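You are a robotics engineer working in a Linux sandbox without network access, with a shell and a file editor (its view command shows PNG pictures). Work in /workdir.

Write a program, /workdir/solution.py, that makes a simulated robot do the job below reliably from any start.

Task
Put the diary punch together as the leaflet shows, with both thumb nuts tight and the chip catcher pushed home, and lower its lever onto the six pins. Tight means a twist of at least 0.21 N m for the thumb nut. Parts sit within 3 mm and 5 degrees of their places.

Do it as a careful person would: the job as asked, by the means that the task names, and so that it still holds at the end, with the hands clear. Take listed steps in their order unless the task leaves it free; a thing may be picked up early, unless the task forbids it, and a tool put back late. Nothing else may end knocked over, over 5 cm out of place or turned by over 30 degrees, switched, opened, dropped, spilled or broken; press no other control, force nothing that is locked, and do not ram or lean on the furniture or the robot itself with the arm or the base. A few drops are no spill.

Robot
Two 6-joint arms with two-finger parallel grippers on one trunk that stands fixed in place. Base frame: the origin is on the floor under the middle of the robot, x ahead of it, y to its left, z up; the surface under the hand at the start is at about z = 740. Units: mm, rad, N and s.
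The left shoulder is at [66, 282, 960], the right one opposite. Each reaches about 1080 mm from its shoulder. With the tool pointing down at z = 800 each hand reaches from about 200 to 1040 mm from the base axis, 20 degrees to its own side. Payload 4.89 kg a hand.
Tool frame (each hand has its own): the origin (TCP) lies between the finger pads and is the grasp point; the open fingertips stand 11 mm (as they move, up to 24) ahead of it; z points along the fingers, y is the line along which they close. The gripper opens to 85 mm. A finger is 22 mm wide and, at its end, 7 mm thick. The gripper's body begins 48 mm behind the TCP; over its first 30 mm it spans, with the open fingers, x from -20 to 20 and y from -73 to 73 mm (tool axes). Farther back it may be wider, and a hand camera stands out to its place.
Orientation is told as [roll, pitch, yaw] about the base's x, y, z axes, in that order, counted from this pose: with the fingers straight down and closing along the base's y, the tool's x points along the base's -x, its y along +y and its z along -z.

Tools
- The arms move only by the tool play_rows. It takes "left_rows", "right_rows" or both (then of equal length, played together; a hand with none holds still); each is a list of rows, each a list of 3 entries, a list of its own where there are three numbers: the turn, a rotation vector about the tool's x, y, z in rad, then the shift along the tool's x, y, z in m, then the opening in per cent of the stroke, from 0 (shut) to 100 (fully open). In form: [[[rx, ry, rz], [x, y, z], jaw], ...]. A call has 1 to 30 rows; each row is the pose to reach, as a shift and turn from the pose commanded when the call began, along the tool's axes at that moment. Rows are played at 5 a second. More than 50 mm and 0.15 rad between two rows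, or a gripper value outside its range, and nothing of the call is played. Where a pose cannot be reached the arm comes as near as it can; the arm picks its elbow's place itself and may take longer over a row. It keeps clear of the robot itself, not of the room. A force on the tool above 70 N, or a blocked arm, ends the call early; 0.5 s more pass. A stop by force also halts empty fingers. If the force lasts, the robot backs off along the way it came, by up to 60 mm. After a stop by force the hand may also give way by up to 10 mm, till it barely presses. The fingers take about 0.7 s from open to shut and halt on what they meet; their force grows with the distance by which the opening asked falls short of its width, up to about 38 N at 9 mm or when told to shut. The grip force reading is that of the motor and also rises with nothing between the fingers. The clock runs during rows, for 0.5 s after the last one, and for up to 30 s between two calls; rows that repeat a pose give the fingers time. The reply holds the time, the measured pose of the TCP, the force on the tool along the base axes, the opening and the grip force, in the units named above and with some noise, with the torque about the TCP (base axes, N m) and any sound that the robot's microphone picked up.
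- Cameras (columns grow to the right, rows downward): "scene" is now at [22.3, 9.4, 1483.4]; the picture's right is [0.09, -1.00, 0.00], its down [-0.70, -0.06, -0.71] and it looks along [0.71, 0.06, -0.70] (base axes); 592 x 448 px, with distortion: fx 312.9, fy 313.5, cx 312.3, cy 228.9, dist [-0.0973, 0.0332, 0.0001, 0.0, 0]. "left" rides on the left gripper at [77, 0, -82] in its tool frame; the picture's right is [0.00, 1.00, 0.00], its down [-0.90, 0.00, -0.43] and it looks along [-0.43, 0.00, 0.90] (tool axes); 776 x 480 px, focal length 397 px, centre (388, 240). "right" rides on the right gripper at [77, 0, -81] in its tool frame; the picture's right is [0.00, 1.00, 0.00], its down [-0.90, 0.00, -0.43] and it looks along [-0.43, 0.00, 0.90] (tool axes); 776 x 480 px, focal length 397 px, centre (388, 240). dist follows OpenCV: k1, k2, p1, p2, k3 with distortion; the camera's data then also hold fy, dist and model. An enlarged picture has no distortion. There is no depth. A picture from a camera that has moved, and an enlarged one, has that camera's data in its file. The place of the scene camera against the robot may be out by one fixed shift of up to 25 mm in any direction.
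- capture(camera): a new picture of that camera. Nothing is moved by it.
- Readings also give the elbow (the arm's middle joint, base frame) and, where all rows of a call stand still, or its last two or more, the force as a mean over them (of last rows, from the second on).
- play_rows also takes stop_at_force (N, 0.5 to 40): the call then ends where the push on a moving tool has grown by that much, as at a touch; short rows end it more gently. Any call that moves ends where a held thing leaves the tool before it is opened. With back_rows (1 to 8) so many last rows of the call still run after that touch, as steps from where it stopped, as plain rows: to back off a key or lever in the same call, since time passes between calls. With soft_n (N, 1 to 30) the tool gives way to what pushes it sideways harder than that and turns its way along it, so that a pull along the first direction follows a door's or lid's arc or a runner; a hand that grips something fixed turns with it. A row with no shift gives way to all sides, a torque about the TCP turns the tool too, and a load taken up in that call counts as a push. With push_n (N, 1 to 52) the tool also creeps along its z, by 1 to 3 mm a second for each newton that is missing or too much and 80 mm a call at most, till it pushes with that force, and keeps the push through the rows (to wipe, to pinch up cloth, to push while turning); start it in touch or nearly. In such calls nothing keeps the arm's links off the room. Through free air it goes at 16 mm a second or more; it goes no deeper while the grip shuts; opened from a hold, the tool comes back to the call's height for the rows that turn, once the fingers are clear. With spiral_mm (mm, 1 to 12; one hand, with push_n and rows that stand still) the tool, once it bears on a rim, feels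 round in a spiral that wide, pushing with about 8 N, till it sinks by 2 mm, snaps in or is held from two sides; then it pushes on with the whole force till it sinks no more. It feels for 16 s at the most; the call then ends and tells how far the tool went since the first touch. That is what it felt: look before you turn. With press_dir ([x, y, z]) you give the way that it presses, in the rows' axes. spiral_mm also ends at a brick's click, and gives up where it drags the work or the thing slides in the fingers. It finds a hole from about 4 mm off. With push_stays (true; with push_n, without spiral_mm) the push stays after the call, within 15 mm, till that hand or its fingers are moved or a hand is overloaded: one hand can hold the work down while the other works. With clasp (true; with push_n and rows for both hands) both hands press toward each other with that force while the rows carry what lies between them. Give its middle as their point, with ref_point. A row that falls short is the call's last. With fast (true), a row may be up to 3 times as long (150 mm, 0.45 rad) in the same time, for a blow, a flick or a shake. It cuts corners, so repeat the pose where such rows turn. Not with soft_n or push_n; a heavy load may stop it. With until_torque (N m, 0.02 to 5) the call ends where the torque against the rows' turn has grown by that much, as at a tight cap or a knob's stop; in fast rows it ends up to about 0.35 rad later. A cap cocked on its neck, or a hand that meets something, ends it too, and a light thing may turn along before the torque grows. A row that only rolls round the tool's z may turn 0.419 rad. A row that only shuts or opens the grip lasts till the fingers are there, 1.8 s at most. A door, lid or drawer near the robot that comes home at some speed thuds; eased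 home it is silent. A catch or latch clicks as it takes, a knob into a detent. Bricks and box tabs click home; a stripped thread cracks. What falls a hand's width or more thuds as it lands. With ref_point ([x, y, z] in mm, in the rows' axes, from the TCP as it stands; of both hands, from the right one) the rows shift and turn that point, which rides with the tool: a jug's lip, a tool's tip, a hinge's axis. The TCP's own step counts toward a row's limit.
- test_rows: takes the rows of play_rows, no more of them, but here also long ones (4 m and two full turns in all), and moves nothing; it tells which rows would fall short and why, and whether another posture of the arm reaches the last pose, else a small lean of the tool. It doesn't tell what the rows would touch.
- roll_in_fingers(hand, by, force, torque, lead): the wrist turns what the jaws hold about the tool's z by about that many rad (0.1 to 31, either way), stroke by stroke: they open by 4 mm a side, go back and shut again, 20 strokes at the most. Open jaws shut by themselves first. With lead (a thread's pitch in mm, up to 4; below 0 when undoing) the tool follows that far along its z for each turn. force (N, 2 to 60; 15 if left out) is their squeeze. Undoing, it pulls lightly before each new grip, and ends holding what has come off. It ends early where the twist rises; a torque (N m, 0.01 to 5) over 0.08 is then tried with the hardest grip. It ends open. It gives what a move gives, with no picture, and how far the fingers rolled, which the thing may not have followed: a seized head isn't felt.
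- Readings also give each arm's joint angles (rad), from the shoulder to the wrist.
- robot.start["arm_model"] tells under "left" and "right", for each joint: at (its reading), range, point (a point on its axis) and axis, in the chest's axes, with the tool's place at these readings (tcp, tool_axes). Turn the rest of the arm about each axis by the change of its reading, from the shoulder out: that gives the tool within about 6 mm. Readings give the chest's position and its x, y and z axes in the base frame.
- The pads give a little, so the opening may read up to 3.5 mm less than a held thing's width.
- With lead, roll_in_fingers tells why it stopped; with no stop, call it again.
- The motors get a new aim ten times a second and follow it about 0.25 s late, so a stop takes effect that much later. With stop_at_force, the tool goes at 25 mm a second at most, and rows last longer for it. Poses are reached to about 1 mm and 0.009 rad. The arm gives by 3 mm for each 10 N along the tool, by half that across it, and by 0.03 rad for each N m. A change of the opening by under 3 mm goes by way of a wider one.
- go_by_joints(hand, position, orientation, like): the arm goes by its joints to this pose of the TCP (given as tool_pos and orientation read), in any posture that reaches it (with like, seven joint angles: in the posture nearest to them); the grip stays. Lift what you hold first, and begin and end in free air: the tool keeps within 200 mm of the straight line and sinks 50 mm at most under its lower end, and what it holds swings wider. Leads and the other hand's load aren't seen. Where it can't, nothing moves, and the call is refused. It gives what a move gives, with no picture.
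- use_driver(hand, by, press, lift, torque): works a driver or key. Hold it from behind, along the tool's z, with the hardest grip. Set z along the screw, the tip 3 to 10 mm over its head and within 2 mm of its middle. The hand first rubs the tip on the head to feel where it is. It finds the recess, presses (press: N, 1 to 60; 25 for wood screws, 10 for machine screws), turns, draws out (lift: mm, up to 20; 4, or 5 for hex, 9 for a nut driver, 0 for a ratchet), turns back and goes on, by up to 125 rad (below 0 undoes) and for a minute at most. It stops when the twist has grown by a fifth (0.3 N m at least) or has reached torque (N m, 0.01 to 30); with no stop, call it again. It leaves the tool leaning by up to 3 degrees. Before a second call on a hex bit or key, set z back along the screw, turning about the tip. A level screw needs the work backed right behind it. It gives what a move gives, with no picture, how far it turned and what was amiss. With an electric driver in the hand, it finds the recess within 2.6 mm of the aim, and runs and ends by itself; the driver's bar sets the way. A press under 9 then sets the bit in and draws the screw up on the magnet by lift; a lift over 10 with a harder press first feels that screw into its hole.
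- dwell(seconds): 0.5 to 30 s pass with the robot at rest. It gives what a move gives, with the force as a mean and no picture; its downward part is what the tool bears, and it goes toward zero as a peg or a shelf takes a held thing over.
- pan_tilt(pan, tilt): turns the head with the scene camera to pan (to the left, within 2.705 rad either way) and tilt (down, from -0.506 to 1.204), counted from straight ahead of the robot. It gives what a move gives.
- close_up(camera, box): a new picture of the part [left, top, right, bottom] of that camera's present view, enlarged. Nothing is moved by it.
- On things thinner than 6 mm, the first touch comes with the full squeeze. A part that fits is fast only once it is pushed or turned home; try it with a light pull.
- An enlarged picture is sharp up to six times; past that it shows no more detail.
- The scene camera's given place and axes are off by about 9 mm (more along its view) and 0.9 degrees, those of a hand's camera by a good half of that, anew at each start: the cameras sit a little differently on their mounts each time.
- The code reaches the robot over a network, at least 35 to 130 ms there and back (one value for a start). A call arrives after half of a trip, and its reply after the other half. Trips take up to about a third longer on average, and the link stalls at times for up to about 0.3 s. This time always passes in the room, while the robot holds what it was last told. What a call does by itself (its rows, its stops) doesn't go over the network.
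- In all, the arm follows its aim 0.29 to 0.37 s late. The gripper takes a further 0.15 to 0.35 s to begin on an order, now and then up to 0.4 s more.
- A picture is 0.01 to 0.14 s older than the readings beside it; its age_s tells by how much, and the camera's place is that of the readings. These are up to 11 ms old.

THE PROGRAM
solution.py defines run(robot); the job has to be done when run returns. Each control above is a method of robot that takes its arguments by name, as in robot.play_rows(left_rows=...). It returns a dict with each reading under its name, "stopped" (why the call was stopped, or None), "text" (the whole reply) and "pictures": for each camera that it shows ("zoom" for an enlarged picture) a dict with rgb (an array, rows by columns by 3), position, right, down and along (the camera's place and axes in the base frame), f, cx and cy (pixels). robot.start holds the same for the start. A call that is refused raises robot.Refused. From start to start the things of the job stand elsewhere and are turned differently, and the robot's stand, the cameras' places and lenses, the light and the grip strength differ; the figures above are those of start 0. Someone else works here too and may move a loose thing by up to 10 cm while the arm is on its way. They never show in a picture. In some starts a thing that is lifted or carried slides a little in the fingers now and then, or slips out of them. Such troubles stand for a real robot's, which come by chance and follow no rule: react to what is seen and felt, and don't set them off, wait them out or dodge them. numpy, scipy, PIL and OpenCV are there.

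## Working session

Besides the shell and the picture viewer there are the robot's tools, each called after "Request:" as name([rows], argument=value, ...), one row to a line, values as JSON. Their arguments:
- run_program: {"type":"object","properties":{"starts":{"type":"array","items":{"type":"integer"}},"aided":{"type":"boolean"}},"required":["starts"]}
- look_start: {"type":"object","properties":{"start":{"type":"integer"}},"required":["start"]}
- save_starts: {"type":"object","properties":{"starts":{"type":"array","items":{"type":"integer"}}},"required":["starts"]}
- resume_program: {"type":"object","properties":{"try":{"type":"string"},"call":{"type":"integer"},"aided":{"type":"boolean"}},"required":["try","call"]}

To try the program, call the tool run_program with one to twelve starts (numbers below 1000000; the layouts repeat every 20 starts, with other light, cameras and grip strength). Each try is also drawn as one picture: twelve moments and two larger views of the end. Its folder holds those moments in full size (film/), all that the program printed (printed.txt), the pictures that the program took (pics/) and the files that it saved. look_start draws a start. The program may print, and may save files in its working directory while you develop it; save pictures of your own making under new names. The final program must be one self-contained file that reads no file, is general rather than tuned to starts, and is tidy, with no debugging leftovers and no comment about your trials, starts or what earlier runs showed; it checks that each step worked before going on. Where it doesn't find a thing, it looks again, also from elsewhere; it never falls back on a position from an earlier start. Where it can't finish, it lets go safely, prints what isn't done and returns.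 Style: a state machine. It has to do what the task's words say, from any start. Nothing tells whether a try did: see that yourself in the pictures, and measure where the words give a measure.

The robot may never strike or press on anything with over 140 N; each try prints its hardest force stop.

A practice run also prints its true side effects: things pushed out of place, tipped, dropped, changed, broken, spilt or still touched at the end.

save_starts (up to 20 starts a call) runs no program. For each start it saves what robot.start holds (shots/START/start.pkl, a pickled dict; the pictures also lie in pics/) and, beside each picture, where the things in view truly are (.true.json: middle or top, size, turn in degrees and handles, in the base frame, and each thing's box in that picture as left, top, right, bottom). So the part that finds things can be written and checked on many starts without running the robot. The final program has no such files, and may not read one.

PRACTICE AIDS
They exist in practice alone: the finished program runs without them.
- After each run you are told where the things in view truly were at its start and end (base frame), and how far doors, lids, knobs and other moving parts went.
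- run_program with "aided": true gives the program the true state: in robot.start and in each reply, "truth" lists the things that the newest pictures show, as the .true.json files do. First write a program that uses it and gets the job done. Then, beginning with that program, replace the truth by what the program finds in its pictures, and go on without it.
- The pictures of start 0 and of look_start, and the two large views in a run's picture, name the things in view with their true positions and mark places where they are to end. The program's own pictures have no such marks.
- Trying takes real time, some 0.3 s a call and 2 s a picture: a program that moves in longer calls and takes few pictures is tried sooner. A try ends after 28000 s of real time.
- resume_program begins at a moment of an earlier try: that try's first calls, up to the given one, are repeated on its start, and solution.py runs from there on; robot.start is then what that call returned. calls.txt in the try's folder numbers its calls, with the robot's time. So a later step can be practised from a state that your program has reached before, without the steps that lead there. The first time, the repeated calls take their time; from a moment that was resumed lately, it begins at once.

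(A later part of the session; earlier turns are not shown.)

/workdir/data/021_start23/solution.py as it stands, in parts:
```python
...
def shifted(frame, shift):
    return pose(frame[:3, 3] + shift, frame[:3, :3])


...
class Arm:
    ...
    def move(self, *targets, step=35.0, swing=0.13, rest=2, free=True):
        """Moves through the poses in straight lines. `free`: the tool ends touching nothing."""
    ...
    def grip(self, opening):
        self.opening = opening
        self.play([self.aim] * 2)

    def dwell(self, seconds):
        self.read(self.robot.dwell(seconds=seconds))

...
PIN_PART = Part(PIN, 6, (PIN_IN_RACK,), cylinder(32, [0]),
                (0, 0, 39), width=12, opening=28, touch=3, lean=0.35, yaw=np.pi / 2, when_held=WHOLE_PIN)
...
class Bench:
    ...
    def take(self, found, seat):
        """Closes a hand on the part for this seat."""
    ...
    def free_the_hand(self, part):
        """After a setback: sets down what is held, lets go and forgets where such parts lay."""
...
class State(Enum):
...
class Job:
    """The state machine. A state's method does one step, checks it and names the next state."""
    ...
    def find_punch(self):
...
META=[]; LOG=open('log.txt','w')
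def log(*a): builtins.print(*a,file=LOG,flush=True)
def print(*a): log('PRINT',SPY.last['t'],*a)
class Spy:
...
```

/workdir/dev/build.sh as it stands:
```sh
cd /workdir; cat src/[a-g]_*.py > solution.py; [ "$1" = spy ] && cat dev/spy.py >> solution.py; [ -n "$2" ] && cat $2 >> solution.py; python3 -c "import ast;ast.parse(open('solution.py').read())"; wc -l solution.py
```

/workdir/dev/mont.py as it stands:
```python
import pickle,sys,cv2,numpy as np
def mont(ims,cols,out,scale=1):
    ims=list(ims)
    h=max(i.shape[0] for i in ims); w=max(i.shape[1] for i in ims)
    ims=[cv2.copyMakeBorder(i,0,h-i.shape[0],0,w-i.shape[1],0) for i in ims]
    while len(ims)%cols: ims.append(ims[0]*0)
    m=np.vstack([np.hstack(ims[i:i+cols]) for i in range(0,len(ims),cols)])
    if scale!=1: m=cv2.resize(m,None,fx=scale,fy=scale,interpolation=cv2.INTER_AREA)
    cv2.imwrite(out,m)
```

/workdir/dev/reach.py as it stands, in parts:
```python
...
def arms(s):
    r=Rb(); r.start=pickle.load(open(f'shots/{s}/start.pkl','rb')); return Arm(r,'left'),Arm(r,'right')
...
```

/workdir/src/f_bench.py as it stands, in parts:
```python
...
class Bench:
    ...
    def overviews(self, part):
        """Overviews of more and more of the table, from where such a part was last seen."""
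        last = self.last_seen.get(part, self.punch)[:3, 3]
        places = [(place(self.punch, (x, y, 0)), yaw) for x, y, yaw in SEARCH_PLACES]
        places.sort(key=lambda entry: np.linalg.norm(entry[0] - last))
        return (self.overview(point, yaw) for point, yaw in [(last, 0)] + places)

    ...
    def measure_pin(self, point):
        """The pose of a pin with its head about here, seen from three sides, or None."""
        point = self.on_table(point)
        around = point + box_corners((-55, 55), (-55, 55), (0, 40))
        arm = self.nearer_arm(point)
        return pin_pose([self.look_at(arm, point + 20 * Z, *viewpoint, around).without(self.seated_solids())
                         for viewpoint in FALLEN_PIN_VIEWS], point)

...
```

```bash
cd /workdir; cat src/e_parts.py src/f_bench.py
```

```text
# --------------------------------------------------------------------------
# The parts and their seats
# --------------------------------------------------------------------------

@dataclass
class Grasp:
    """A way for the right hand to hold a part."""
    tool: np.ndarray            # in the part's frame
    width: float
    opening: float
    cost: float = 0.0


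@dataclass(eq=False)
class Part:
    """A kind of loose part, and how it is handled."""
    thing: Thing
    bulk: np.ndarray
    grasps: list
    touch: float                # the force at which it counts as having met something
    count: int = 1
    floors: tuple = (0.0,)      # heights over the table at which it may stand
    turns: tuple = (0.0,)       # about its z, that leave it the same
    mirrored: bool = True       # whether the left hand's grasps mirror the right one's
    when_held: Thing = None

    def grasps_for(self, arm):
        if arm.side < 0 or not self.mirrored:
            return self.grasps
        return [replace(grasp, tool=MIRROR @ grasp.tool @ MIRROR) for grasp in self.grasps]

    def surroundings(self, frame):
        """Corners of a box round the part, to enlarge a picture to."""
        low, high = self.bulk.min(0) - 12, self.bulk.max(0) + 12
        return place(frame, box_corners(*zip(low, high)))


def pinching(point, lean=0.0, yaw=0.0):
    axes = tool_axes(-lean, yaw)
    return pose(point - PINCH * axes[:, 2], axes)


def fallen_pin_grasps():
    """From above: across the pin anywhere along it, or else by its two ends."""
    grasps = []
    for flip, along, skew, aside in product((0, np.pi), (41, 46, 31, 22, 13), (0, -0.3, 0.3), (0, -4, 4)):
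        tool = pinching((0, -0.8, along), np.pi / 2, np.pi / 2) @ upright((0, aside, 0), flip + skew)
        grasps.append(Grasp(tool, 11, 24, abs(along - 41) / 8 + 15 * abs(skew) + abs(aside)))
    for flip, skew, aside in product((-0.5 * np.pi, 0.5 * np.pi), np.arange(-3, 4) / 10, np.arange(-3, 4) * 2.5):
        tool = pinching((0, 1.9, PIN_LENGTH / 2), np.pi / 2, np.pi / 2) @ upright((0, 0, 0), flip + skew)
        if abs(aside) + abs(skew) * PIN_LENGTH / 2 < 11.5:
            grasps.append(Grasp(tool @ pose(X * aside), PIN_LENGTH, 58, 14 + 10 * abs(skew) + abs(aside)))
    return grasps


CATCHER_PART = Part(CATCHER, box_corners((-55, 33), (-60, 60), (0, 21)),
                    [Grasp(pinching((-48.5, 0, 11), lean=0.3), 18, 36)], touch=15, floors=(0.0, PLATE_TOP))
DIE_PART = Part(DIE, box_corners((-15, 15), (-92, 92), (0, DIE_THICK)),
                [Grasp(pinching((0, y, 6), yaw=np.pi / 2), 30, 40, abs(y)) for y in (0, -16, 16)],
                touch=6, floors=(DIE_REST, 0.0), turns=(0, np.pi))
GUIDE_PART = Part(GUIDE, box_corners((-15, 15), (-92, 92), (0, GUIDE_THICK)),
                  [Grasp(pinching((0, y, z), yaw=np.pi / 2), 30, 40, abs(y) + z)
                   for y in (0, -16, 16) for z in (10, 18.5)],
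                  touch=6, floors=(0.0, DIE_REST), turns=(0, np.pi))
NUT_PART = Part(NUT, cylinder(14, (0, NUT_HEIGHT)), [Grasp(pinching((0, 0, 12), 0.3, 0.5), NUT_WIDTH, NUT_OPENING)],
                touch=4, count=2, floors=(0.0, PLATE_TOP, RACK_TOP), turns=np.arange(-1.5, 1.6, 0.25))
PIN_PART = Part(PIN, cylinder(6.5, (0, PIN_LENGTH)), [Grasp(pinching((0, 0, 39), 0.35, np.pi / 2), 12, 28)],
                touch=3, count=6, floors=(PIN_IN_RACK,), when_held=HELD_PIN)
PARTS = (CATCHER_PART, DIE_PART, GUIDE_PART, NUT_PART, PIN_PART)

# A fallen pin is first laid on the free table. From there the hand takes it with a lean
# that lets it be put in upright.
FALLEN_PIN = replace(PIN_PART, thing=LYING_PIN, grasps=fallen_pin_grasps(), mirrored=False, when_held=LYING_PIN)
LAID_PIN = replace(FALLEN_PIN, grasps=[Grasp(pinching((0, -6.9, 38.8), 0.61, np.pi / 2), 12, 26)],
                   when_held=HELD_PIN)
LAYING_PLACE = pin_frame(np.array([-180.0, -190.0, 6.0]), unit((-0.63, 0.78, 0.04)))


@dataclass(eq=False)
class Seat:
    """Where a part is to end, after a last straight run along `way`."""
    part: Part
    frame: np.ndarray
    way: np.ndarray
    run: float
    slack: float = 3.0          # how far short of the end it may stay
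    walls: tuple = ()           # solids that hide some of it there
    tried: bool = False         # whether a part has been brought to it yet

    def before(self, distance):
        return shifted(self.frame, -distance * self.way)

    def short_by(self, frame):
        return (self.frame[:3, 3] - frame[:3, 3]) @ self.way

    def holds(self, frame):
        if frame is None:
            return False
        short = self.short_by(frame)
        aside, askew = gap(self.before(short), frame)
        return -3 < short < self.slack and aside < 3 and askew < np.radians(5)

    def find(self, view):
        """The part's pose, if the picture shows it in this seat or on its last run."""
        views, thing = [view.without(self.walls)], self.part.thing
        spread = (*(1 + 3 * np.abs(self.frame[:3, :3].T @ self.way)), 0, 0, 0.01)
        frame = best_sighting(views, thing, [self.frame], spread, 4)
        if not self.holds(frame):
            guesses = [self.before(distance) for distance in np.arange(0, self.run + 4, 4)]
            frame = best_sighting(views, thing, guesses, spread, 4)
        on_its_run = replace(self, slack=self.run + 4).holds(frame)
        return frame if on_its_run else None


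@dataclass(eq=False)
class Hold:
    """A part in a hand."""
    part: Part
    arm: Arm
    grasp: Grasp
    offset: np.ndarray          # its pose in the tool's frame
    origin: np.ndarray          # where it was taken from

    @property
    def frame(self):
        return self.arm.tool @ self.offset

    def tool_for(self, frame):
        return frame @ inverse(self.offset)

    def is_gripped(self):
        return abs(self.arm.width - self.grasp.width) < 5.5

    def check(self):
        if not self.is_gripped():
            raise Setback('the %s is not between the fingers' % self.part.thing.name)

    def follow_slide(self):
        """Looks whether the part has slid or tilted between the pads, and allows for it."""
        self.check()
        views = [self.arm.look(self.part.surroundings(self.frame))]
        thing, pads = self.part.when_held or self.part.thing, self.arm.tool @ pose(Z * PINCH)
        spread = (3, 0.3, 3, 0.005, 0.1, 0.005)
        seen = best_sighting(views, thing, [self.frame], spread, 6, pads)
        if seen is None:
            slides = [nudge((x, 0, z, 0, tilt, 0)) for x, z, tilt in product((-6, 0, 6), (0, 6), (-0.2, 0, 0.2))]
            guesses = [pads @ slide @ inverse(pads) @ self.frame for slide in slides]
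            seen = best_sighting(views, thing, guesses, spread, 4, pads)
        if seen is not None:
            distance, angle = gap(seen, self.frame)
            if distance > 1.5 or angle > np.radians(3):
                self.offset = inverse(self.arm.tool) @ seen


# --------------------------------------------------------------------------
# Getting about, looking and handling
# --------------------------------------------------------------------------

# Distance, pitch and the left hand's yaw of the views that things are looked at in.
CALIBRATION_VIEWS = ((320, 0.1, 0), (270, 0.15, -1.5), (270, -0.65, -0.2), (280, -0.1, 0.7))
SEAT_VIEWS = ((230, -0.4, 0), (220, 0.1, 0), (220, -0.2, -1.2))
FALLEN_PIN_VIEWS = ((230, 0, 1.3), (230, 0, 0), (230, -0.1, -1.4))
# Places round the punch to look over, with the left hand's yaw.
SEARCH_PLACES = ((-35, 230, 0), (-35, -230, 0), (-170, 0, 0), (0, 260, -1.0), (0, -260, -1.0),
                 (0, -40, -1.3), (-140, 380, 0), (-140, -380, 0))


def room_between(points, solid):
    """How far, seen from above, those points stay out of a solid that are lower than its top."""
    low = points[points[:, 2] < solid[:, 2].max() - 1.5, :2]
    corners = cv2.convexHull(solid[:, :2].astype(np.float32))[:, 0]
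    outward = unit((np.roll(corners, -1, 0) - corners)[:, ::-1] * (1, -1))
    return (low @ outward.T - (outward * corners).sum(1)).max(1).min(initial=np.inf)


def finger_points(opening):
    half, tip = opening / 2, fingertip(opening)
    return np.vstack([box_corners((-11, 0, 11), (-half - thick, -half, half, half + thick), [tip - back])
                      for back, thick in ((0, 8), (16, 11), (38, 32))])


class Bench:
    """The two hands at the table, and what they know of it."""

    def __init__(self, robot):
        self.robot = robot
        self.arms = [Arm(robot, 'right'), Arm(robot, 'left')]
        self.working = None
        self.hold = None
        self.punch = None
        self.rack = []
        self.loose = {part: [] for part in PARTS + (LAID_PIN,)}
        self.last_seen = {}
        self.seated = []
        self.bumps = []

    # Getting about

    def raised(self, tool):
        table = TABLE_Z if self.punch is None else self.punch[2, 3]
        return shifted(tool, Z * max(0, table + CARRY_HEIGHT - tool[2, 3]))

    def drawn_back(self, tool):
        """This pose, or the nearest one on the robot's side of the lever and the leaflet."""
        return tool if self.punch is None else shifted(tool, X * min(0, self.punch[0, 3] - tool[0, 3]))

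    def way_to(self, arm, target):
        start, end = self.raised(arm.aim), self.raised(target)
        way = [start, self.drawn_back(start), self.drawn_back(end), end, target]
        if abs(tool_yaw(start) - tool_yaw(end)) > 2.4:
            way.insert(2, pose(blend(way[1], way[2], 0.5)[:3, 3] - 60 * X, tool_axes()))
        elif gap(start, end)[0] < 90:
            del way[1:3]
        return way

    def travel(self, arm, target, step=35.0):
        """Takes a hand to a pose over the top of all that stands on the table."""
        if self.working not in (arm, None):
            self.park(self.working)
        self.working = arm
        arm.move(*self.way_to(arm, target), step=step)

    def park(self, arm):
        arm.opening = STROKE
        arm.move(*self.way_to(arm, pose((540, arm.side * 430, 1000), tool_axes())))
        self.working = None

    def nearer_arm(self, point):
        return max(self.arms, key=lambda arm: arm.spare_reach(pose(point, tool_axes())))

    # Looking

    def look_at(self, arm, point, distance, pitch, yaw, around=None):
        for lean in np.arange(0, 0.8, 0.04):
            axes = turn(-Y * lean) @ tool_axes(pitch, yaw * arm.side)
            tool = pose(point - axes @ (CAMERA_AT + distance * CLEAR_SIGHT), axes)
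            if min(arm.spare_reach(tool), arm.spare_reach(self.raised(tool))) > 20:
                arm.opening = STROKE
                self.travel(arm, tool)
                return arm.look(around)
        raise Setback('the %s hand cannot reach a place to look from' % arm.name)

    def calibrate(self, arm):
        """Measures the punch, and with it how this hand's camera sits on its mount."""
        views = []
        for viewpoint in CALIBRATION_VIEWS:
            views.append(self.look_at(arm, place(self.punch, (-15, 0, 20)), *viewpoint))
            if len(views) == 1:
                guesses = spot(views[0], PUNCH, self.punch[:3, 3], 300, 1)
                if not guesses:
                    raise Setback('the punch is not where the head saw it')
                self.punch = guesses[0]
        sighting = measure(views, PUNCH, self.punch, (10, 10, 5, 0, 0, 0.05), 14, calibrate=True)
        if not sighting:
            raise Setback('the %s hand does not make out the punch' % arm.name)
        arm.mount = arm.mount @ sighting.mount_error
        self.punch = sighting.frame

    def on_table(self, point):
        return np.array([point[0], point[1], self.punch[2, 3]])

    def seated_solids(self):
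        return [place(seat.frame, seat.part.bulk) for seat in self.seated if seat.part is not CATCHER_PART]

    def overview(self, point, yaw):
        """A picture of the table round a point, less the parts that are in place, and its middle."""
        point = self.drawn_back(pose(self.on_table(point)))[:3, 3]
        view = self.look_at(self.nearer_arm(point), point, 380, 0.2, yaw)
        return view.without(self.seated_solids()), point

    def overviews(self, part):
        """Overviews of more and more of the table, from where such a part was last seen."""
        last = self.last_seen.get(part, self.punch)[:3, 3]
        places = [(place(self.punch, (x, y, 0)), yaw) for x, y, yaw in SEARCH_PLACES]
        places.sort(key=lambda entry: np.linalg.norm(entry[0] - last))
        return (self.overview(point, yaw) for point, yaw in [(last, 0)] + places)

    def note_loose(self, part, view, middle):
        for floor in part.floors:
            found = all_standing(view, part.thing, middle + Z * floor, part.count + 3)
            if found:
                known = [old for old in self.loose[part] if all(gap(old, new)[0] > 15 for new in found)]
                self.loose[part] = found + known
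                return

    def note_rack(self):
        """The rack is known from the pins that stand in it."""
        if self.loose[PIN_PART]:
            pins = np.array([frame[:2, 3] for frame in self.loose[PIN_PART]], np.float32)
            middle, size, angle = cv2.minAreaRect(pins)
            corners = cv2.boxPoints((middle, tuple(side + 2 * RACK_MARGIN for side in size), angle))
            self.rack = [np.array([self.on_table(corner) + Z * RACK_TOP for corner in corners])]

    def search(self, part):
        """Where such a part was last seen; if nowhere, the table is looked over for it."""
        if not self.loose[part]:
            for view, middle in self.overviews(part):
                self.note_loose(part, view, middle)
                if self.loose[part]:
                    break
            else:
                raise Setback('no loose %s is to be seen' % part.thing.name)
        self.loose[part].sort(key=lambda frame: gap(frame, self.punch)[0])
        self.last_seen[part] = self.loose[part].pop(0)
        return self.last_seen[part]

    def measure_pin(self, point):
        """The pose of a pin with its head about here, seen from three sides, or None."""
        point = self.on_table(point)
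        around = point + box_corners((-55, 55), (-55, 55), (0, 40))
        arm = self.nearer_arm(point)
        return pin_pose([self.look_at(arm, point + 20 * Z, *viewpoint, around).without(self.seated_solids())
                         for viewpoint in FALLEN_PIN_VIEWS], point)

    def search_stray_pin(self):
        ruled_out = []
        for view, middle in self.overviews(PIN_PART):
            for head in sorted(pin_heads(view, middle), key=lambda head: head[0]):
                is_new = all(np.linalg.norm(head - other) > 25 for other in ruled_out)
                if is_new and head[0] < self.punch[0, 3] + 125:
                    frame = self.measure_pin(head)
                    if frame is not None:
                        return frame
                    ruled_out.append(head)
        raise Setback('no loose pin is to be seen')

    def examine(self, seats, from_here=False):
        """Where each seat's part is seen to be. Looks from elsewhere too while one is amiss."""
        around = np.vstack([seat.part.surroundings(seat.frame) for seat in seats])
        middle = around.mean(0) + 20 * Z
        arm = self.working if from_here else self.nearer_arm(middle)
        frames = dict.fromkeys(seats)
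        for viewpoint in [None] * from_here + list(SEAT_VIEWS):
            view = self.look_at(arm, middle, *viewpoint, around) if viewpoint else arm.look(around)
            for seat in seats:
                frame = None if seat.holds(frames[seat]) else seat.find(view)
                frames[seat] = frames[seat] if frame is None else frame
            if all(seat.holds(frames[seat]) for seat in seats):
                break
        return frames

    # Handling

    def choose_grasp(self, part, found, goal):
        """The hand, the part's turn and the grasp that leave the most reach and room."""
        obstacles = [place(self.punch, solid) for solid in PUNCH_SOLIDS] + self.rack + self.seated_solids()
        obstacles += [place(frame, other.bulk) for other in PARTS for frame in self.loose[other]]
        obstacles.append(place(found, box_corners((-300, 300), (-300, 300), (-300, 300))) * (1, 1, 0)
                         + Z * self.punch[2, 3])

        def merit(arm, frame, grasp):
            pick, put = frame @ grasp.tool, goal @ grasp.tool
            reach = min(arm.spare_reach(self.raised(tool)) for tool in (pick, put))
            wrung = max(abs(tool_yaw(tool)) for tool in (pick, put))
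            fingers = place(pick, finger_points(grasp.opening))
            room = min(room_between(fingers, solid) for solid in obstacles)
            bumps = sum(np.dot(gap(pick, bump), (0.15, 2)) < 1 for bump in self.bumps)
            own_side = arm.side * (found[1, 3] - self.punch[1, 3]) > 0
            return (3 * min(reach, 20) - 100 * max(wrung - 2.5, 0) + 30 * own_side - 4 * gap(pick, put)[1]
                    + 10 * np.clip(room - 1.5, -8, 0) + np.clip(room, 0, 10) - 40 * bumps - grasp.cost)

        return max(((arm, found @ upright((0, 0, 0), yaw), grasp) for arm in self.arms
                    for yaw in part.turns for grasp in part.grasps_for(arm)), key=lambda option: merit(*option))

    def sight_again(self, part, frame, walls):
        view = self.working.look(part.surroundings(frame)).without(walls)
        frame = resting_near(view, part.thing, frame)
        if frame is None:
            raise Setback('the %s is no longer where it was seen' % part.thing.name)
        return frame

    def take(self, part, found, seat):
        """Closes a hand on a part, in a way that suits this seat."""
        arm, frame, grasp = self.choose_grasp(part, found, seat.frame)
        arm.opening = grasp.opening
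        self.travel(arm, shifted(frame @ grasp.tool, 60 * Z))
        frame = self.sight_again(part, frame, seat.walls)
        tool = frame @ grasp.tool
        arm.move(shifted(tool, 45 * Z))
        if arm.feel(-45 * Z, 6) and arm.tool[2, 3] > tool[2, 3] + 2:
            self.bumps.append(tool)
            raise Setback('the fingers met something on the way to the %s' % part.thing.name)
        if gap(self.sight_again(part, frame, seat.walls), frame)[0] > 3:
            raise Setback('the %s has been moved' % part.thing.name)
        arm.grip(0)
        left_free = change_of(inverse(arm.tool) @ tool) * (1, 0, 1, 0, 1, 0)
        self.hold = Hold(part, arm, grasp, nudge(left_free) @ inverse(grasp.tool), frame)
        self.hold.check()

    def carry(self, frame):
        hold = self.hold
        hold.arm.move(shifted(hold.arm.aim, 40 * Z), step=15)
        hold.check()
        self.travel(hold.arm, hold.tool_for(frame), step=25)

    def line_up(self, seat):
        """Holds the part just before the start of its last run."""
        hold = self.hold
        start = hold.tool_for(seat.before(seat.run + 4))
        hold.arm.move(shifted(start, Z * (hold.arm.aim[2, 3] - start[2, 3])), shifted(start, 6 * Z), step=10)
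        if seat.way @ Z:
            hold.arm.move(start, step=10)
            hold.arm.settle(start, hold.offset[:3, 3])
        else:
            hold.arm.settle(shifted(start, 6 * Z), hold.offset[:3, 3])
            hold.arm.feel(-10 * Z, 3, step=3)
            hold.arm.move(shifted(hold.arm.aim, 1.5 * Z))
        hold.check()

    def push_home(self, seat):
        """Runs the part in by feel, round in a spiral if it catches on a rim."""
        hold, start = self.hold, self.hold.arm.aim
        hold.arm.feel(seat.way * (seat.short_by(hold.frame) + 6), hold.part.touch, step=3)
        if seat.short_by(hold.frame) > seat.slack and seat.way @ Z:
            hold.arm.search_hole(1.7 * hold.part.touch, 4)
        hold.check()
        if seat.short_by(hold.frame) > seat.slack:
            hold.arm.move(start, step=5, free=False)
            raise Setback('the %s does not go in' % hold.part.thing.name)

    def let_go(self, opening=None):
        """Opens the working hand and draws it back along its fingers."""
        arm, hold, self.hold = self.working, self.hold, None
        arm.grip(opening or hold.grasp.opening)
        arm.move(shifted(arm.aim, -55 * arm.aim[:3, 2]), step=20)

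    def seen_at(self, seat):
        """The pose of a part that has been left in this seat or short of it, or None."""
        return self.examine([seat])[seat] if seat.tried else None

    def fit(self, seat, part):
        """Brings a part into its seat and sees that it is there."""
        there = self.seen_at(seat)
        if not seat.holds(there):
            if there is None:
                self.take(part, self.search(part), seat)
                self.carry(shifted(seat.before(seat.run), 25 * Z - 32 * self.punch[:3, 0]))
                self.hold.follow_slide()
                seat.tried = True
                self.line_up(seat)
            else:
                self.take(seat.part, there, seat)
            self.push_home(seat)
            self.let_go()
            if not seat.holds(self.examine([seat], from_here=True)[seat]):
                raise Setback('the %s is not seen in its place' % seat.part.thing.name)
        self.seated.append(seat)

    def set_down(self, frame):
        """Puts what is held down at this pose, by feel, and lets go."""
        seat = Seat(self.hold.part, frame, -Z, run=RACK_TOP - PIN_IN_RACK, slack=4)
        self.carry(seat.before(40))
        self.line_up(seat)
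        self.push_home(seat)
        self.let_go()

    def free_the_hand(self):
        """After a setback: puts back what is held, and lets go."""
        arm = self.working
        if self.hold and self.hold.is_gripped():
            with suppress(Setback, self.robot.Refused):
                self.set_down(self.hold.origin)
                return
        if arm:
            with suppress(Setback, self.robot.Refused):
                self.let_go(float(np.clip(arm.width + 12, arm.opening, STROKE)))
```

```bash
cd /workdir; cat src/g_job.py; cat dev/spy.py; cat dev/load.py; ls data runs
```

```text
# --------------------------------------------------------------------------
# The job
# --------------------------------------------------------------------------

class State(Enum):
    FIND_PUNCH = 'find the punch'
    CATCHER = 'push the chip catcher home'
    DIE = 'lay the die plate on'
    GUIDE = 'lay the pin guide on'
    SET_NUT = 'set the thumb nuts on the studs'
    TIGHTEN_NUT = 'tighten the thumb nuts'
    STRAY_PIN = 'pick up a stray pin'
    PINS = 'put the pins in'
    INSPECT = 'look the punch over'
    LEVER = 'lower the lever'
    DONE = 'done'


class Job:
    """The state machine. A state's method does one step, checks it and names the next state."""

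    def __init__(self, robot):
        self.robot = robot
        self.bench = Bench(robot)
        self.state = State.FIND_PUNCH
        self.steps = {
            State.FIND_PUNCH: self.find_punch,
            State.CATCHER: lambda: self.fit(self.catcher, State.DIE),
            State.DIE: lambda: self.fit(self.die, State.GUIDE),
            State.GUIDE: lambda: self.fit(self.guide, State.SET_NUT),
            State.SET_NUT: lambda: self.fit(self.nuts_to_do[0], State.TIGHTEN_NUT),
            State.TIGHTEN_NUT: self.tighten_nut,
            State.STRAY_PIN: self.pick_up_stray_pin,
            State.PINS: self.put_pin_in,
            State.INSPECT: self.inspect,
            State.LEVER: self.lower_lever,
        }
        self.setbacks_in_a_row = 0
        self.built = False

    def run(self):
        setbacks = 0
        while (self.state is not State.DONE and self.setbacks_in_a_row < SETBACKS_A_STEP
               and setbacks < SETBACKS_IN_ALL):
            try:
                self.state = self.steps[self.state]()
                self.setbacks_in_a_row = 0
            except (Setback, self.robot.Refused) as setback:
                print('Setback in "%s": %s.' % (self.state.value, setback))
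                self.setbacks_in_a_row += 1
                setbacks += 1
                self.bench.free_the_hand()
                if self.state is State.TIGHTEN_NUT:
                    self.state = State.SET_NUT
        self.leave()

    def leave(self):
        if self.bench.working:
            with suppress(Setback, self.robot.Refused):
                self.bench.park(self.bench.working)
        states = list(State)
        left = [state.value for state in states[states.index(self.state):-1] if state is not State.STRAY_PIN]
        print('Not done: %s.' % '; '.join(left) if left else 'The punch is together and its lever is down.')

    def find_punch(self):
        bench = self.bench
        for arm in bench.arms:
            bench.park(arm)
        if self.setbacks_in_a_row:
            self.robot.pan_tilt(pan=(0.0, 0.4, -0.4)[self.setbacks_in_a_row % 3], tilt=0.75)
        view = View(self.robot.capture(camera='scene')['pictures']['scene'])
        guesses = spot(view, PUNCH, np.array([750, 0, TABLE_Z]), 480, 1)
        if not guesses:
            raise Setback('the head does not see the punch')
        bench.punch = guesses[0]
        for arm in bench.arms:
            bench.calibrate(arm)
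            view, middle = bench.overview(place(bench.punch, (-35, arm.side * 230, 0)), 0)
            for part in PARTS:
                bench.note_loose(part, view, middle)
        bench.note_rack()
        self.lay_out_seats(bench.punch)
        return State.CATCHER

    def lay_out_seats(self, punch):
        def from_above(part, y, z, rim):
            return Seat(part, punch @ pose((0, y, z)), -Z, run=rim - z)

        self.catcher = Seat(CATCHER_PART, punch @ pose((CATCHER_HOME, 0, PLATE_TOP)), punch[:3, 0], run=80,
                            slack=2, walls=[place(punch, wall) for wall in TUNNEL_WALLS])
        self.die = from_above(DIE_PART, 0, BLOCK_TOP, STUD_TOP)
        self.guide = from_above(GUIDE_PART, 0, BLOCK_TOP + DIE_THICK, STUD_TOP)
        self.nuts = [from_above(NUT_PART, y, GUIDE_TOP, STUD_TOP) for y in (-STUD_Y, STUD_Y)]
        self.pins = [from_above(PIN_PART, y, PIN_SEAT, GUIDE_TOP) for y in PIN_HOLES_Y[::-1]]
        self.nuts_to_do = [replace(seat, slack=seat.run + 3) for seat in self.nuts]
        self.pins_to_do = list(self.pins)

    def fit(self, seat, then):
        self.bench.fit(seat, seat.part)
        return State.INSPECT if self.built and then is State.DIE else then

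    def tighten_nut(self):
        bench, seat = self.bench, replace(self.nuts_to_do[0], slack=3)
        arm = bench.nearer_arm(seat.frame[:3, 3])

        def over_nut(yaw, height=30.5):
            return pose(place(seat.frame, Z * height), tool_axes(0, yaw - 0.4 * arm.side))

        arm.opening = NUT_OPENING
        bench.travel(arm, over_nut(1.5, 60))
        if arm.feel(-29.5 * Z, 4):
            raise Setback('the fingers met something on the way to the stud')
        self.run_nut_down(arm, over_nut)
        twist = self.twist_nut(arm, over_nut)
        arm.grip(NUT_OPENING)
        arm.move(over_nut(0), swing=0.4)
        bench.let_go(NUT_OPENING)
        if twist < TIGHT_ENOUGH:
            raise Setback('the thumb nut took only %.2f N m' % twist)
        if not seat.holds(bench.examine([seat], from_here=True)[seat]):
            raise Setback('the thumb nut is not down on the pin guide')
        self.nuts_to_do.pop(0)
        return State.SET_NUT if self.nuts_to_do else State.PINS

    @staticmethod
    def run_nut_down(arm, over_nut):
        """Turns the nut with a light grip, half a turn a stroke, till it is snug."""
        end = over_nut(-1.5, 29.6)
        for _ in range(20):
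            arm.move(over_nut(1.5), swing=0.4, rest=3)
            arm.grip(NUT_WIDTH - 2.5)
            snug = arm.play(arm.rows_to([end], 10, 0.4) + [end], until_torque=SNUG)
            arm.grip(NUT_OPENING)
            if snug:
                return
        raise Setback('the thumb nut does not come down')

    @staticmethod
    def twist_nut(arm, over_nut):
        """Turns on in small steps with the hardest grip. Gives the highest twist that was felt."""
        arm.move(over_nut(0.8), swing=0.4, rest=3)
        arm.grip(0)
        twist = 0.0
        for yaw in np.arange(0.7, -1.5, -0.1):
            arm.move(over_nut(yaw), swing=0.04, rest=0)
            twist = max(twist, arm.moment[2])
            if twist >= (TIGHTEN_TO if yaw > -0.75 else TIGHT_ENOUGH):
                break
        return twist

    def put_pin_in(self):
        bench = self.bench
        if not self.pins_to_do:
            return State.INSPECT
        seat, part = self.pins_to_do[0], LAID_PIN if bench.loose[LAID_PIN] else PIN_PART
        if not bench.loose[part] and bench.seen_at(seat) is None:
            return State.STRAY_PIN
        bench.fit(seat, part)
        self.pins_to_do.pop(0)
        return State.PINS

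    def pick_up_stray_pin(self):
        """Finds a pin that is not known to stand in the rack, and makes it ready to be taken."""
        bench = self.bench
        laid = bench.punch @ LAYING_PLACE

        def lies_ready(frame):
            return frame is not None and np.all(np.less(gap(frame, laid), (45, 0.45)))

        frame = bench.search_stray_pin()
        if frame[2, 2] > 0.98:
            bench.loose[PIN_PART].append(frame)
            return State.PINS
        if not lies_ready(frame):
            bench.take(FALLEN_PIN, frame, Seat(FALLEN_PIN, laid, -Z, run=0))
            bench.set_down(laid)
            frame = bench.measure_pin(place(laid, Z * PIN.level))
            if not lies_ready(frame):
                raise Setback('the pin has not stayed where it was laid')
        bench.loose[LAID_PIN].append(frame)
        return State.PINS

    def inspect(self):
        """Before the lever comes down: is all still in its place?"""
        self.built = True
        frames = self.bench.examine([self.catcher] + self.nuts + self.pins)
        amiss = [seat for seat, frame in frames.items() if not seat.holds(frame)]
        if not amiss:
            return State.LEVER
        self.nuts_to_do = [replace(seat, slack=seat.run + 3, tried=True) for seat in self.nuts if seat in amiss]
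        self.pins_to_do = [seat for seat in self.pins if seat in amiss]
        self.state = (State.CATCHER if self.catcher in amiss else
                      State.SET_NUT if self.nuts_to_do else State.PINS)
        raise Setback('the %s is no longer seen in its place' % amiss[0].part.thing.name)

    def lever_angle(self, arm, expected):
        """The lever's angle, if its handle is seen near the expected one, or None."""
        hinge = self.bench.punch @ pose(HINGE)
        guess = hinge @ pose(axes=turn(Y * expected))
        handle = place(guess, -X * 0.7 * HANDLE_RADIUS)
        for pitch, yaw in ((-0.8, 0), (-0.8, -0.4)) if expected else ((-0.2, 0), (-0.4, -0.8)):
            view = self.bench.look_at(arm, handle, 330, pitch, yaw)
            seen = best_sighting([view], LEVER, [guess], (0.5, 0.5, 0.5, 0, 0.05, 0), 8)
            if seen is not None:
                return change_of(inverse(hinge) @ seen)[4]
        return None

    def lower_lever(self):
        bench = self.bench
        arm = bench.nearer_arm(bench.punch[:3, 3])
        angle = self.lever_angle(arm, LEVER_OPEN)
        if angle is not None:
            self.swing_lever(arm, angle)
        angle = self.lever_angle(arm, 0.0)
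        if angle is None or abs(angle) > np.radians(3):
            raise Setback('the lever is not seen resting on the pins')
        return State.DONE

    def swing_lever(self, arm, angle):
        """Leads the handle down between loosely closed fingers, till the pins bear it."""
        bench = self.bench
        along = unit((0.45, -0.75 * arm.side, -0.48))

        def at_handle(angle):
            outward = turn(Y * angle) @ -X
            across = unit(along * (outward @ along) - outward)
            axes = np.array([across, np.cross(along, across), along]).T
            return bench.punch @ pose(HINGE + HANDLE_RADIUS * outward - 2 * along, axes)

        def lead(start, end, force):
            return arm.play([at_handle(angle) for angle in np.linspace(start, end, 25)[1:]], stop_at_force=force)

        beside = at_handle(angle) @ pose(-70 * Z)
        arm.opening = 60
        arm.move(pose(place(bench.punch, (-15, 120 * arm.side, 310)), beside[:3, :3]), beside)
        if arm.feel(70 * beside[:3, 2], 5):
            raise Setback('the fingers met something on the way to the handle')
        arm.grip(26)
        nearly_down = np.radians(5)
        halfway = (angle + nearly_down) / 2
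        if lead(angle, halfway, 15) or lead(halfway, nearly_down, 15):
            raise Setback('the lever meets something on its way down')
        lead(nearly_down, np.radians(-4), 3)
        bench.let_go(50)


def run(robot):
    Job(robot).run()


# ---- development logging
import pickle, builtins, traceback, time
np.set_printoptions(suppress=True,precision=1,linewidth=200)
META=[]; LOG=open('log.txt','w')
def log(*a): builtins.print(*a,file=LOG,flush=True)
def print(*a): log('PRINT',SPY.last['t'],*a)
class Spy:
    def __init__(s,r): s.r=r; s.start=r.start; s.Refused=r.Refused; s.last=r.start; s.n=0; s.job=None; s.truth=[]
    def __getattr__(s,n):
        f=getattr(s.r,n)
        def g(**k):
            s.n+=1
            r=f(**k); before=s.last
            if 't' in r: s.last=r
            if 'left the tool' in (r.get('stopped') or ''):
                h=[x for x in('left','right') if x+'_rows' in k][0]; log('   SLIP',[f.name for f in traceback.extract_stack()[-6:-2]],before['t'],before[h+'_tool_pos'],before[h+'_width'],'->',r['t'],r[h+'_tool_pos'],r[h+'_width'],len(k[h+'_rows']))
            st=r.get('stopped')
            if st and 'changed by' not in st and 'torque grew' not in st: log('   stop:',r['t'],st[:110])
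            ex=[l for l in r['text'].split('\n') if 'sound' in l or 'heard' in l or 'thud' in l or 'click' in l or 'crack' in l]
            if ex: log('   sound:',s.last['t'],ex)
            if n in('capture','close_up'):
                p=list(r['pictures'].values())[0]; s.truth=r.get('truth',[])
                tag=s.job.state.name+' '+'/'.join(f.name for f in traceback.extract_stack()[:-1] if f.name in('calibrate','overview','measure_pin','sight_again','follow_slide','examine','lever_angle'))
                arm=[a for a in s.job.bench.arms if a.name==k['camera']]
                META.append(dict(tag=tag,cam=k['camera'],mount=arm[0].mount.copy() if arm else None,pic={a:b for a,b in p.items() if a!='rgb'},truth=s.truth,read={a:b for a,b in s.last.items() if a not in('pictures','text','truth','arm_model')}))
                log(' pic',len(META)-1,'call',s.n,'t',s.last['t'],tag,k['camera'])
            return r
        return g
TRUE={'chip catcher':'chip catcher','die plate':'die plate','pin guide':'pin guide','thumb nut':'thumb nut','pin':'punch pin'}
def error(thing,F):
    best=None
    for t in SPY.truth:
        if t['name']==TRUE.get(thing.name):
            c=np.array([*t['centre'][:2],t['foot_top_z'][0]])
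            if 'catch' in t['name']: c=c+11*turn(Z*np.radians(t['yaw']+90))[:,0]
            if best is None or np.linalg.norm(F[:3,3]-c)<np.linalg.norm(best[0]): best=(F[:3,3]-c,t.get('tilt'))
    return '' if best is None else 'err %s tilt %s'%best
def best_sighting(views,thing,guesses,spread,reach,pivot=None):
    ss=[measure(views,thing,g,spread,reach,pivot) for g in guesses]
    b=max(filter(None,ss),key=lambda s:sum(s.support),default=None); s=b or max(ss,key=lambda s:sum(s.support))
    if b or 'overview' not in META[-1]['tag']:
        log('    see' if b else '    NOT',thing.name,len(ss),s.frame[:3,3],'d',s.frame[:3,3]-guesses[0][:3,3],'%.1f'%np.degrees(gap(s.frame,guesses[0])[1]),'sup',[round(float(x),2) for x in s.support],error(thing,s.frame))
    return b.frame if b else None
def wrap(cls,name,after):
    f=getattr(cls,name); static=isinstance(cls.__dict__[name],staticmethod)
    def g(*a,**k):
        r=f(*a,**k); log('  ',SPY.last['t'],name,*after(r,*a,**k)); return r
    setattr(cls,name,staticmethod(g) if static else g)
wrap(Bench,'calibrate',lambda r,b,a:(a.name,b.punch[:3,3],np.degrees(heading(b.punch))))
wrap(Bench,'choose_grasp',lambda r,b,p,f,g:(r[0].name,'yaw %.2f %.2f'%(tool_yaw(r[1]@r[2].tool),tool_yaw(g@r[2].tool)),'w',r[2].width,'cost %.1f'%r[2].cost,'reach %.0f %.0f'%(r[0].spare_reach(b.raised(r[1]@r[2].tool)),r[0].spare_reach(b.raised(g@r[2].tool)))))
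wrap(Bench,'measure_pin',lambda r,b,p:(p,None if r is None else (place(r,Z*23.5),r[:3,2].round(2).tolist()),[(t['centre'],t['yaw'],t['tilt']) for t in SPY.truth if 'punch pin' in t['name'] and t['centre'][2]<805]))
wrap(Bench,'take',lambda r,b,p,f,s:(p.thing.name,'w',b.hold.arm.width,b.hold.arm.squeeze))
wrap(Bench,'push_home',lambda r,b,s:(b.hold.frame[:3,3]-s.frame[:3,3],b.hold.arm.force))
wrap(Arm,'search_hole',lambda r,a,*k:('SPIRAL',a.tool[:3,3]))
wrap(Job,'twist_nut',lambda r,a,o:(r,a.squeeze))
wrap(Job,'lever_angle',lambda r,j,a,e:(r if r is None else np.degrees(r),))
_play=Arm.play
def play(a,poses,**o):
    r=_play(a,poses,**o)
    if 'until_torque' in o: log('     stroke',a.width,a.squeeze,a.force,a.moment[2],bool(r))
    return r
Arm.play=play
def run(robot):
    global SPY
    SPY=Spy(robot); t0=time.process_time()
    try:
        SPY.job=Job(SPY); SPY.job.run()
    except Exception: log('CRASH',traceback.format_exc()); builtins.print('CRASH')
    finally: pickle.dump(META,open('meta.pkl','wb')); log('calls',SPY.n,'cpu',time.process_time()-t0)
import pickle,glob,os,sys,json,time,numpy as np
from PIL import Image
sys.path.insert(0,'/workdir/dev')
from mont import mont
for f in sorted(glob.glob('/workdir/src/[a-g]_*.py')):
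    _s=open(f).read().replace("    return Sighting(thing, frame_at(state), support","    measure.debug = matches, misses(state), strengths; return Sighting(thing, frame_at(state), support")
    exec(compile(_s,f,'exec'))
def wrapped(a): return (a+np.pi)%(2*np.pi)-np.pi
np.set_printoptions(suppress=True,precision=2,linewidth=160)
class FakeArm:
    def __init__(s,name,read,mount):
        s.name=name; s.mount=mount
        r,p,y=read[name+'_orientation']; s.tool=pose(read[name+'_tool_pos'],tool_axes(p,y,r)); s.width=read[name+'_width']
def shots(run,tags=None,mounts=None):
    d=run if os.path.isdir(run) else glob.glob('/workdir/data/*'+run+'*')[0]
    meta=pickle.load(open(d+'/meta.pkl','rb'))
    files=[f for f in sorted(glob.glob(d+'/pics/*.png')) if not os.path.basename(f).startswith('000_')]
    if mounts is None and os.path.exists(d+'/mounts.pkl'): mounts=pickle.load(open(d+'/mounts.pkl','rb'))
    out=[]
    if not mounts:
        mounts={}
        for m in meta:
            if m['cam']!='scene' and m['cam'] not in mounts: mounts[m['cam']]=inverse(FakeArm(m['cam'],m['read'],0).tool)@given_pose(m['pic'])
    for i,(m,f) in enumerate(zip(meta,files)):
        if tags and not any(m['tag'].startswith(t) for t in tags): continue
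        p=dict(m['pic']); p['rgb']=np.array(Image.open(f).convert('RGB'))
        arm=None if m['cam']=='scene' else FakeArm(m['cam'],m['read'],m['mount'] if 'mount' in m else mounts[m['cam']])
        v=View(p,arm); v.tag=m['tag']; v.truth=m['truth']; v.arm=arm; v.cam=m['cam']; v.i=i; v.run=os.path.basename(d); v.picture=p
        out.append(v)
    return out
RUNS=sorted(glob.glob('/workdir/data/*'))
def u8(a): return np.clip(a,0,255).astype(np.uint8)
def show(ims,cols,scale=1,out='/tmp/m.png'): mont([np.ascontiguousarray(u8(i)[...,::-1]) for i in ims],cols,out,scale)
P0=upright([815,50,740],0)
def draw(v,thing,frame,im=None,col=(255,0,255)):
    im=u8(v.rgb).copy() if im is None else im
    for solids,_ in thing.outlines:
        p,n=trace(v,frame,solids)
        for q in v.pixels(place(frame,p)): cv2.circle(im,(int(round(q[0])),int(round(q[1]))),0,col,-1)
    return im
def resid(v,k=2,box=None):
    im=cv2.resize(u8(v.rgb),None,fx=k,fy=k,interpolation=cv2.INTER_CUBIC)
    ms,miss,st=measure.debug; i=0
    for view,scale,points,normals,edges in ms:
        m=miss[i:i+len(points)]; i+=len(points)
        if view is not v: continue
        for e,n,d in zip(edges,normals,m):
            a=(e+n*d*scale+0.5)*k-0.5; b=a-n*d*10*k
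            cv2.line(im,tuple(int(round(x)) for x in a),tuple(int(round(x)) for x in b),(255,255,0) if d<0 else (255,0,255),1)
    return im
NAMES={'chip catcher':'CATCHER','die plate':'DIE','pin guide':'GUIDE','thumb nut':'NUT','punch pin':'PIN'}
def truths(v,name):
    out=[]
    for t in v.truth:
        if t['name']!=name: continue
        T=upright([*t['centre'][:2],t['foot_top_z'][0]],np.radians(t['yaw']+90) if name not in('thumb nut','punch pin') else 0)
        if 'catch' in name:
            T=T@pose([11,0,0])
        out.append(T)
    return out
def axis_hit(v,z=740):
    r=v.camera[:3,2]; return v.eye+r*(z-v.eye[2])/r[2]
def crop(im,v,pt,r=60,size=240):
    c=v.pixels(pt); k=size/(2*r*v.scale(pt)); M=np.array([[k,0,size/2-k*c[0]],[0,k,size/2-k*c[1]]]); return cv2.warpAffine(im,M,(size,size),flags=cv2.INTER_LINEAR)
data:
015_start2
015_start3
015_start4
015_start5
018_start10
018_start11
018_start12
018_start13
018_start14
018_start15
018_start6
018_start7
018_start8
018_start9
020_start16
020_start17
021_start23
021_start26

runs:
002_start0
003_start0
004_start0
005_start0
006_start0
007_start0
008_start0
009_start0
010_start0
011_start0
012_start0
013_start0
014_start1
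015_start2
015_start3
015_start4
015_start5
016_start5
017_start5
018_start10
018_start11
018_start12
018_start13
018_start14
018_start15
018_start6
018_start7
018_start8
018_start9
019_start13
020_start16
020_start17
021_start20
021_start21
021_start22
021_start23
021_start24
021_start25
021_start26
021_start27
021_start28
021_start29
021_start30
021_start31
```

```bash
cd /workdir; cat > dev/x_drop.py <<'EOF'

def experiment(job):
    b=job.bench; job.state=job.find_punch(); job.state=State.STRAY_PIN
    rng=np.random.default_rng(int(abs(b.arms[0].mount[0,3])*1000))
    for k in range(4):
        try:
            b.loose[PIN_PART]=[b.loose[PIN_PART][i] for i in rng.permutation(len(b.loose[PIN_PART]))]
            f=b.loose[PIN_PART].pop(0)
            b.take(PIN_PART,f,job.pins[k]); a=b.hold.arm
            a.move(shifted(a.aim,40*Z),step=15)
            a.move(shifted(a.aim,np.array([rng.uniform(-20,0),rng.uniform(0,40),rng.uniform(0,80)])))
            b.hold=None; a.grip(30); a.dwell(2)
        except Setback as e: log('setback',e); b.free_the_hand()
    b.last_seen[PIN_PART]=f
    pins=[]
    for n,(v,m) in enumerate(b.overviews(PIN_PART)):
        for t in SPY.truth:
            if t['name']=='punch pin' and all(np.linalg.norm(np.subtract(t['centre'],p['centre']))>3 for p in pins): pins.append(t)
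        if n>=4: break
    for t in pins:
        log('PIN',t)
        if t['tilt']>10:
            try: b.measure_pin(np.array(t['centre'])+rng.normal(0,8,3))
            except Setback as e: log('setback',e)
def run(robot):
    global SPY
    SPY=Spy(robot)
    try:
        SPY.job=Job(SPY); experiment(SPY.job)
    except Exception: log('CRASH',traceback.format_exc()); builtins.print('CRASH')
    finally: pickle.dump(META,open('meta.pkl','wb'))
EOF
cp solution.py dev/solution_021.py; sh dev/build.sh spy dev/x_drop.py
```

```text
1521 solution.py
```

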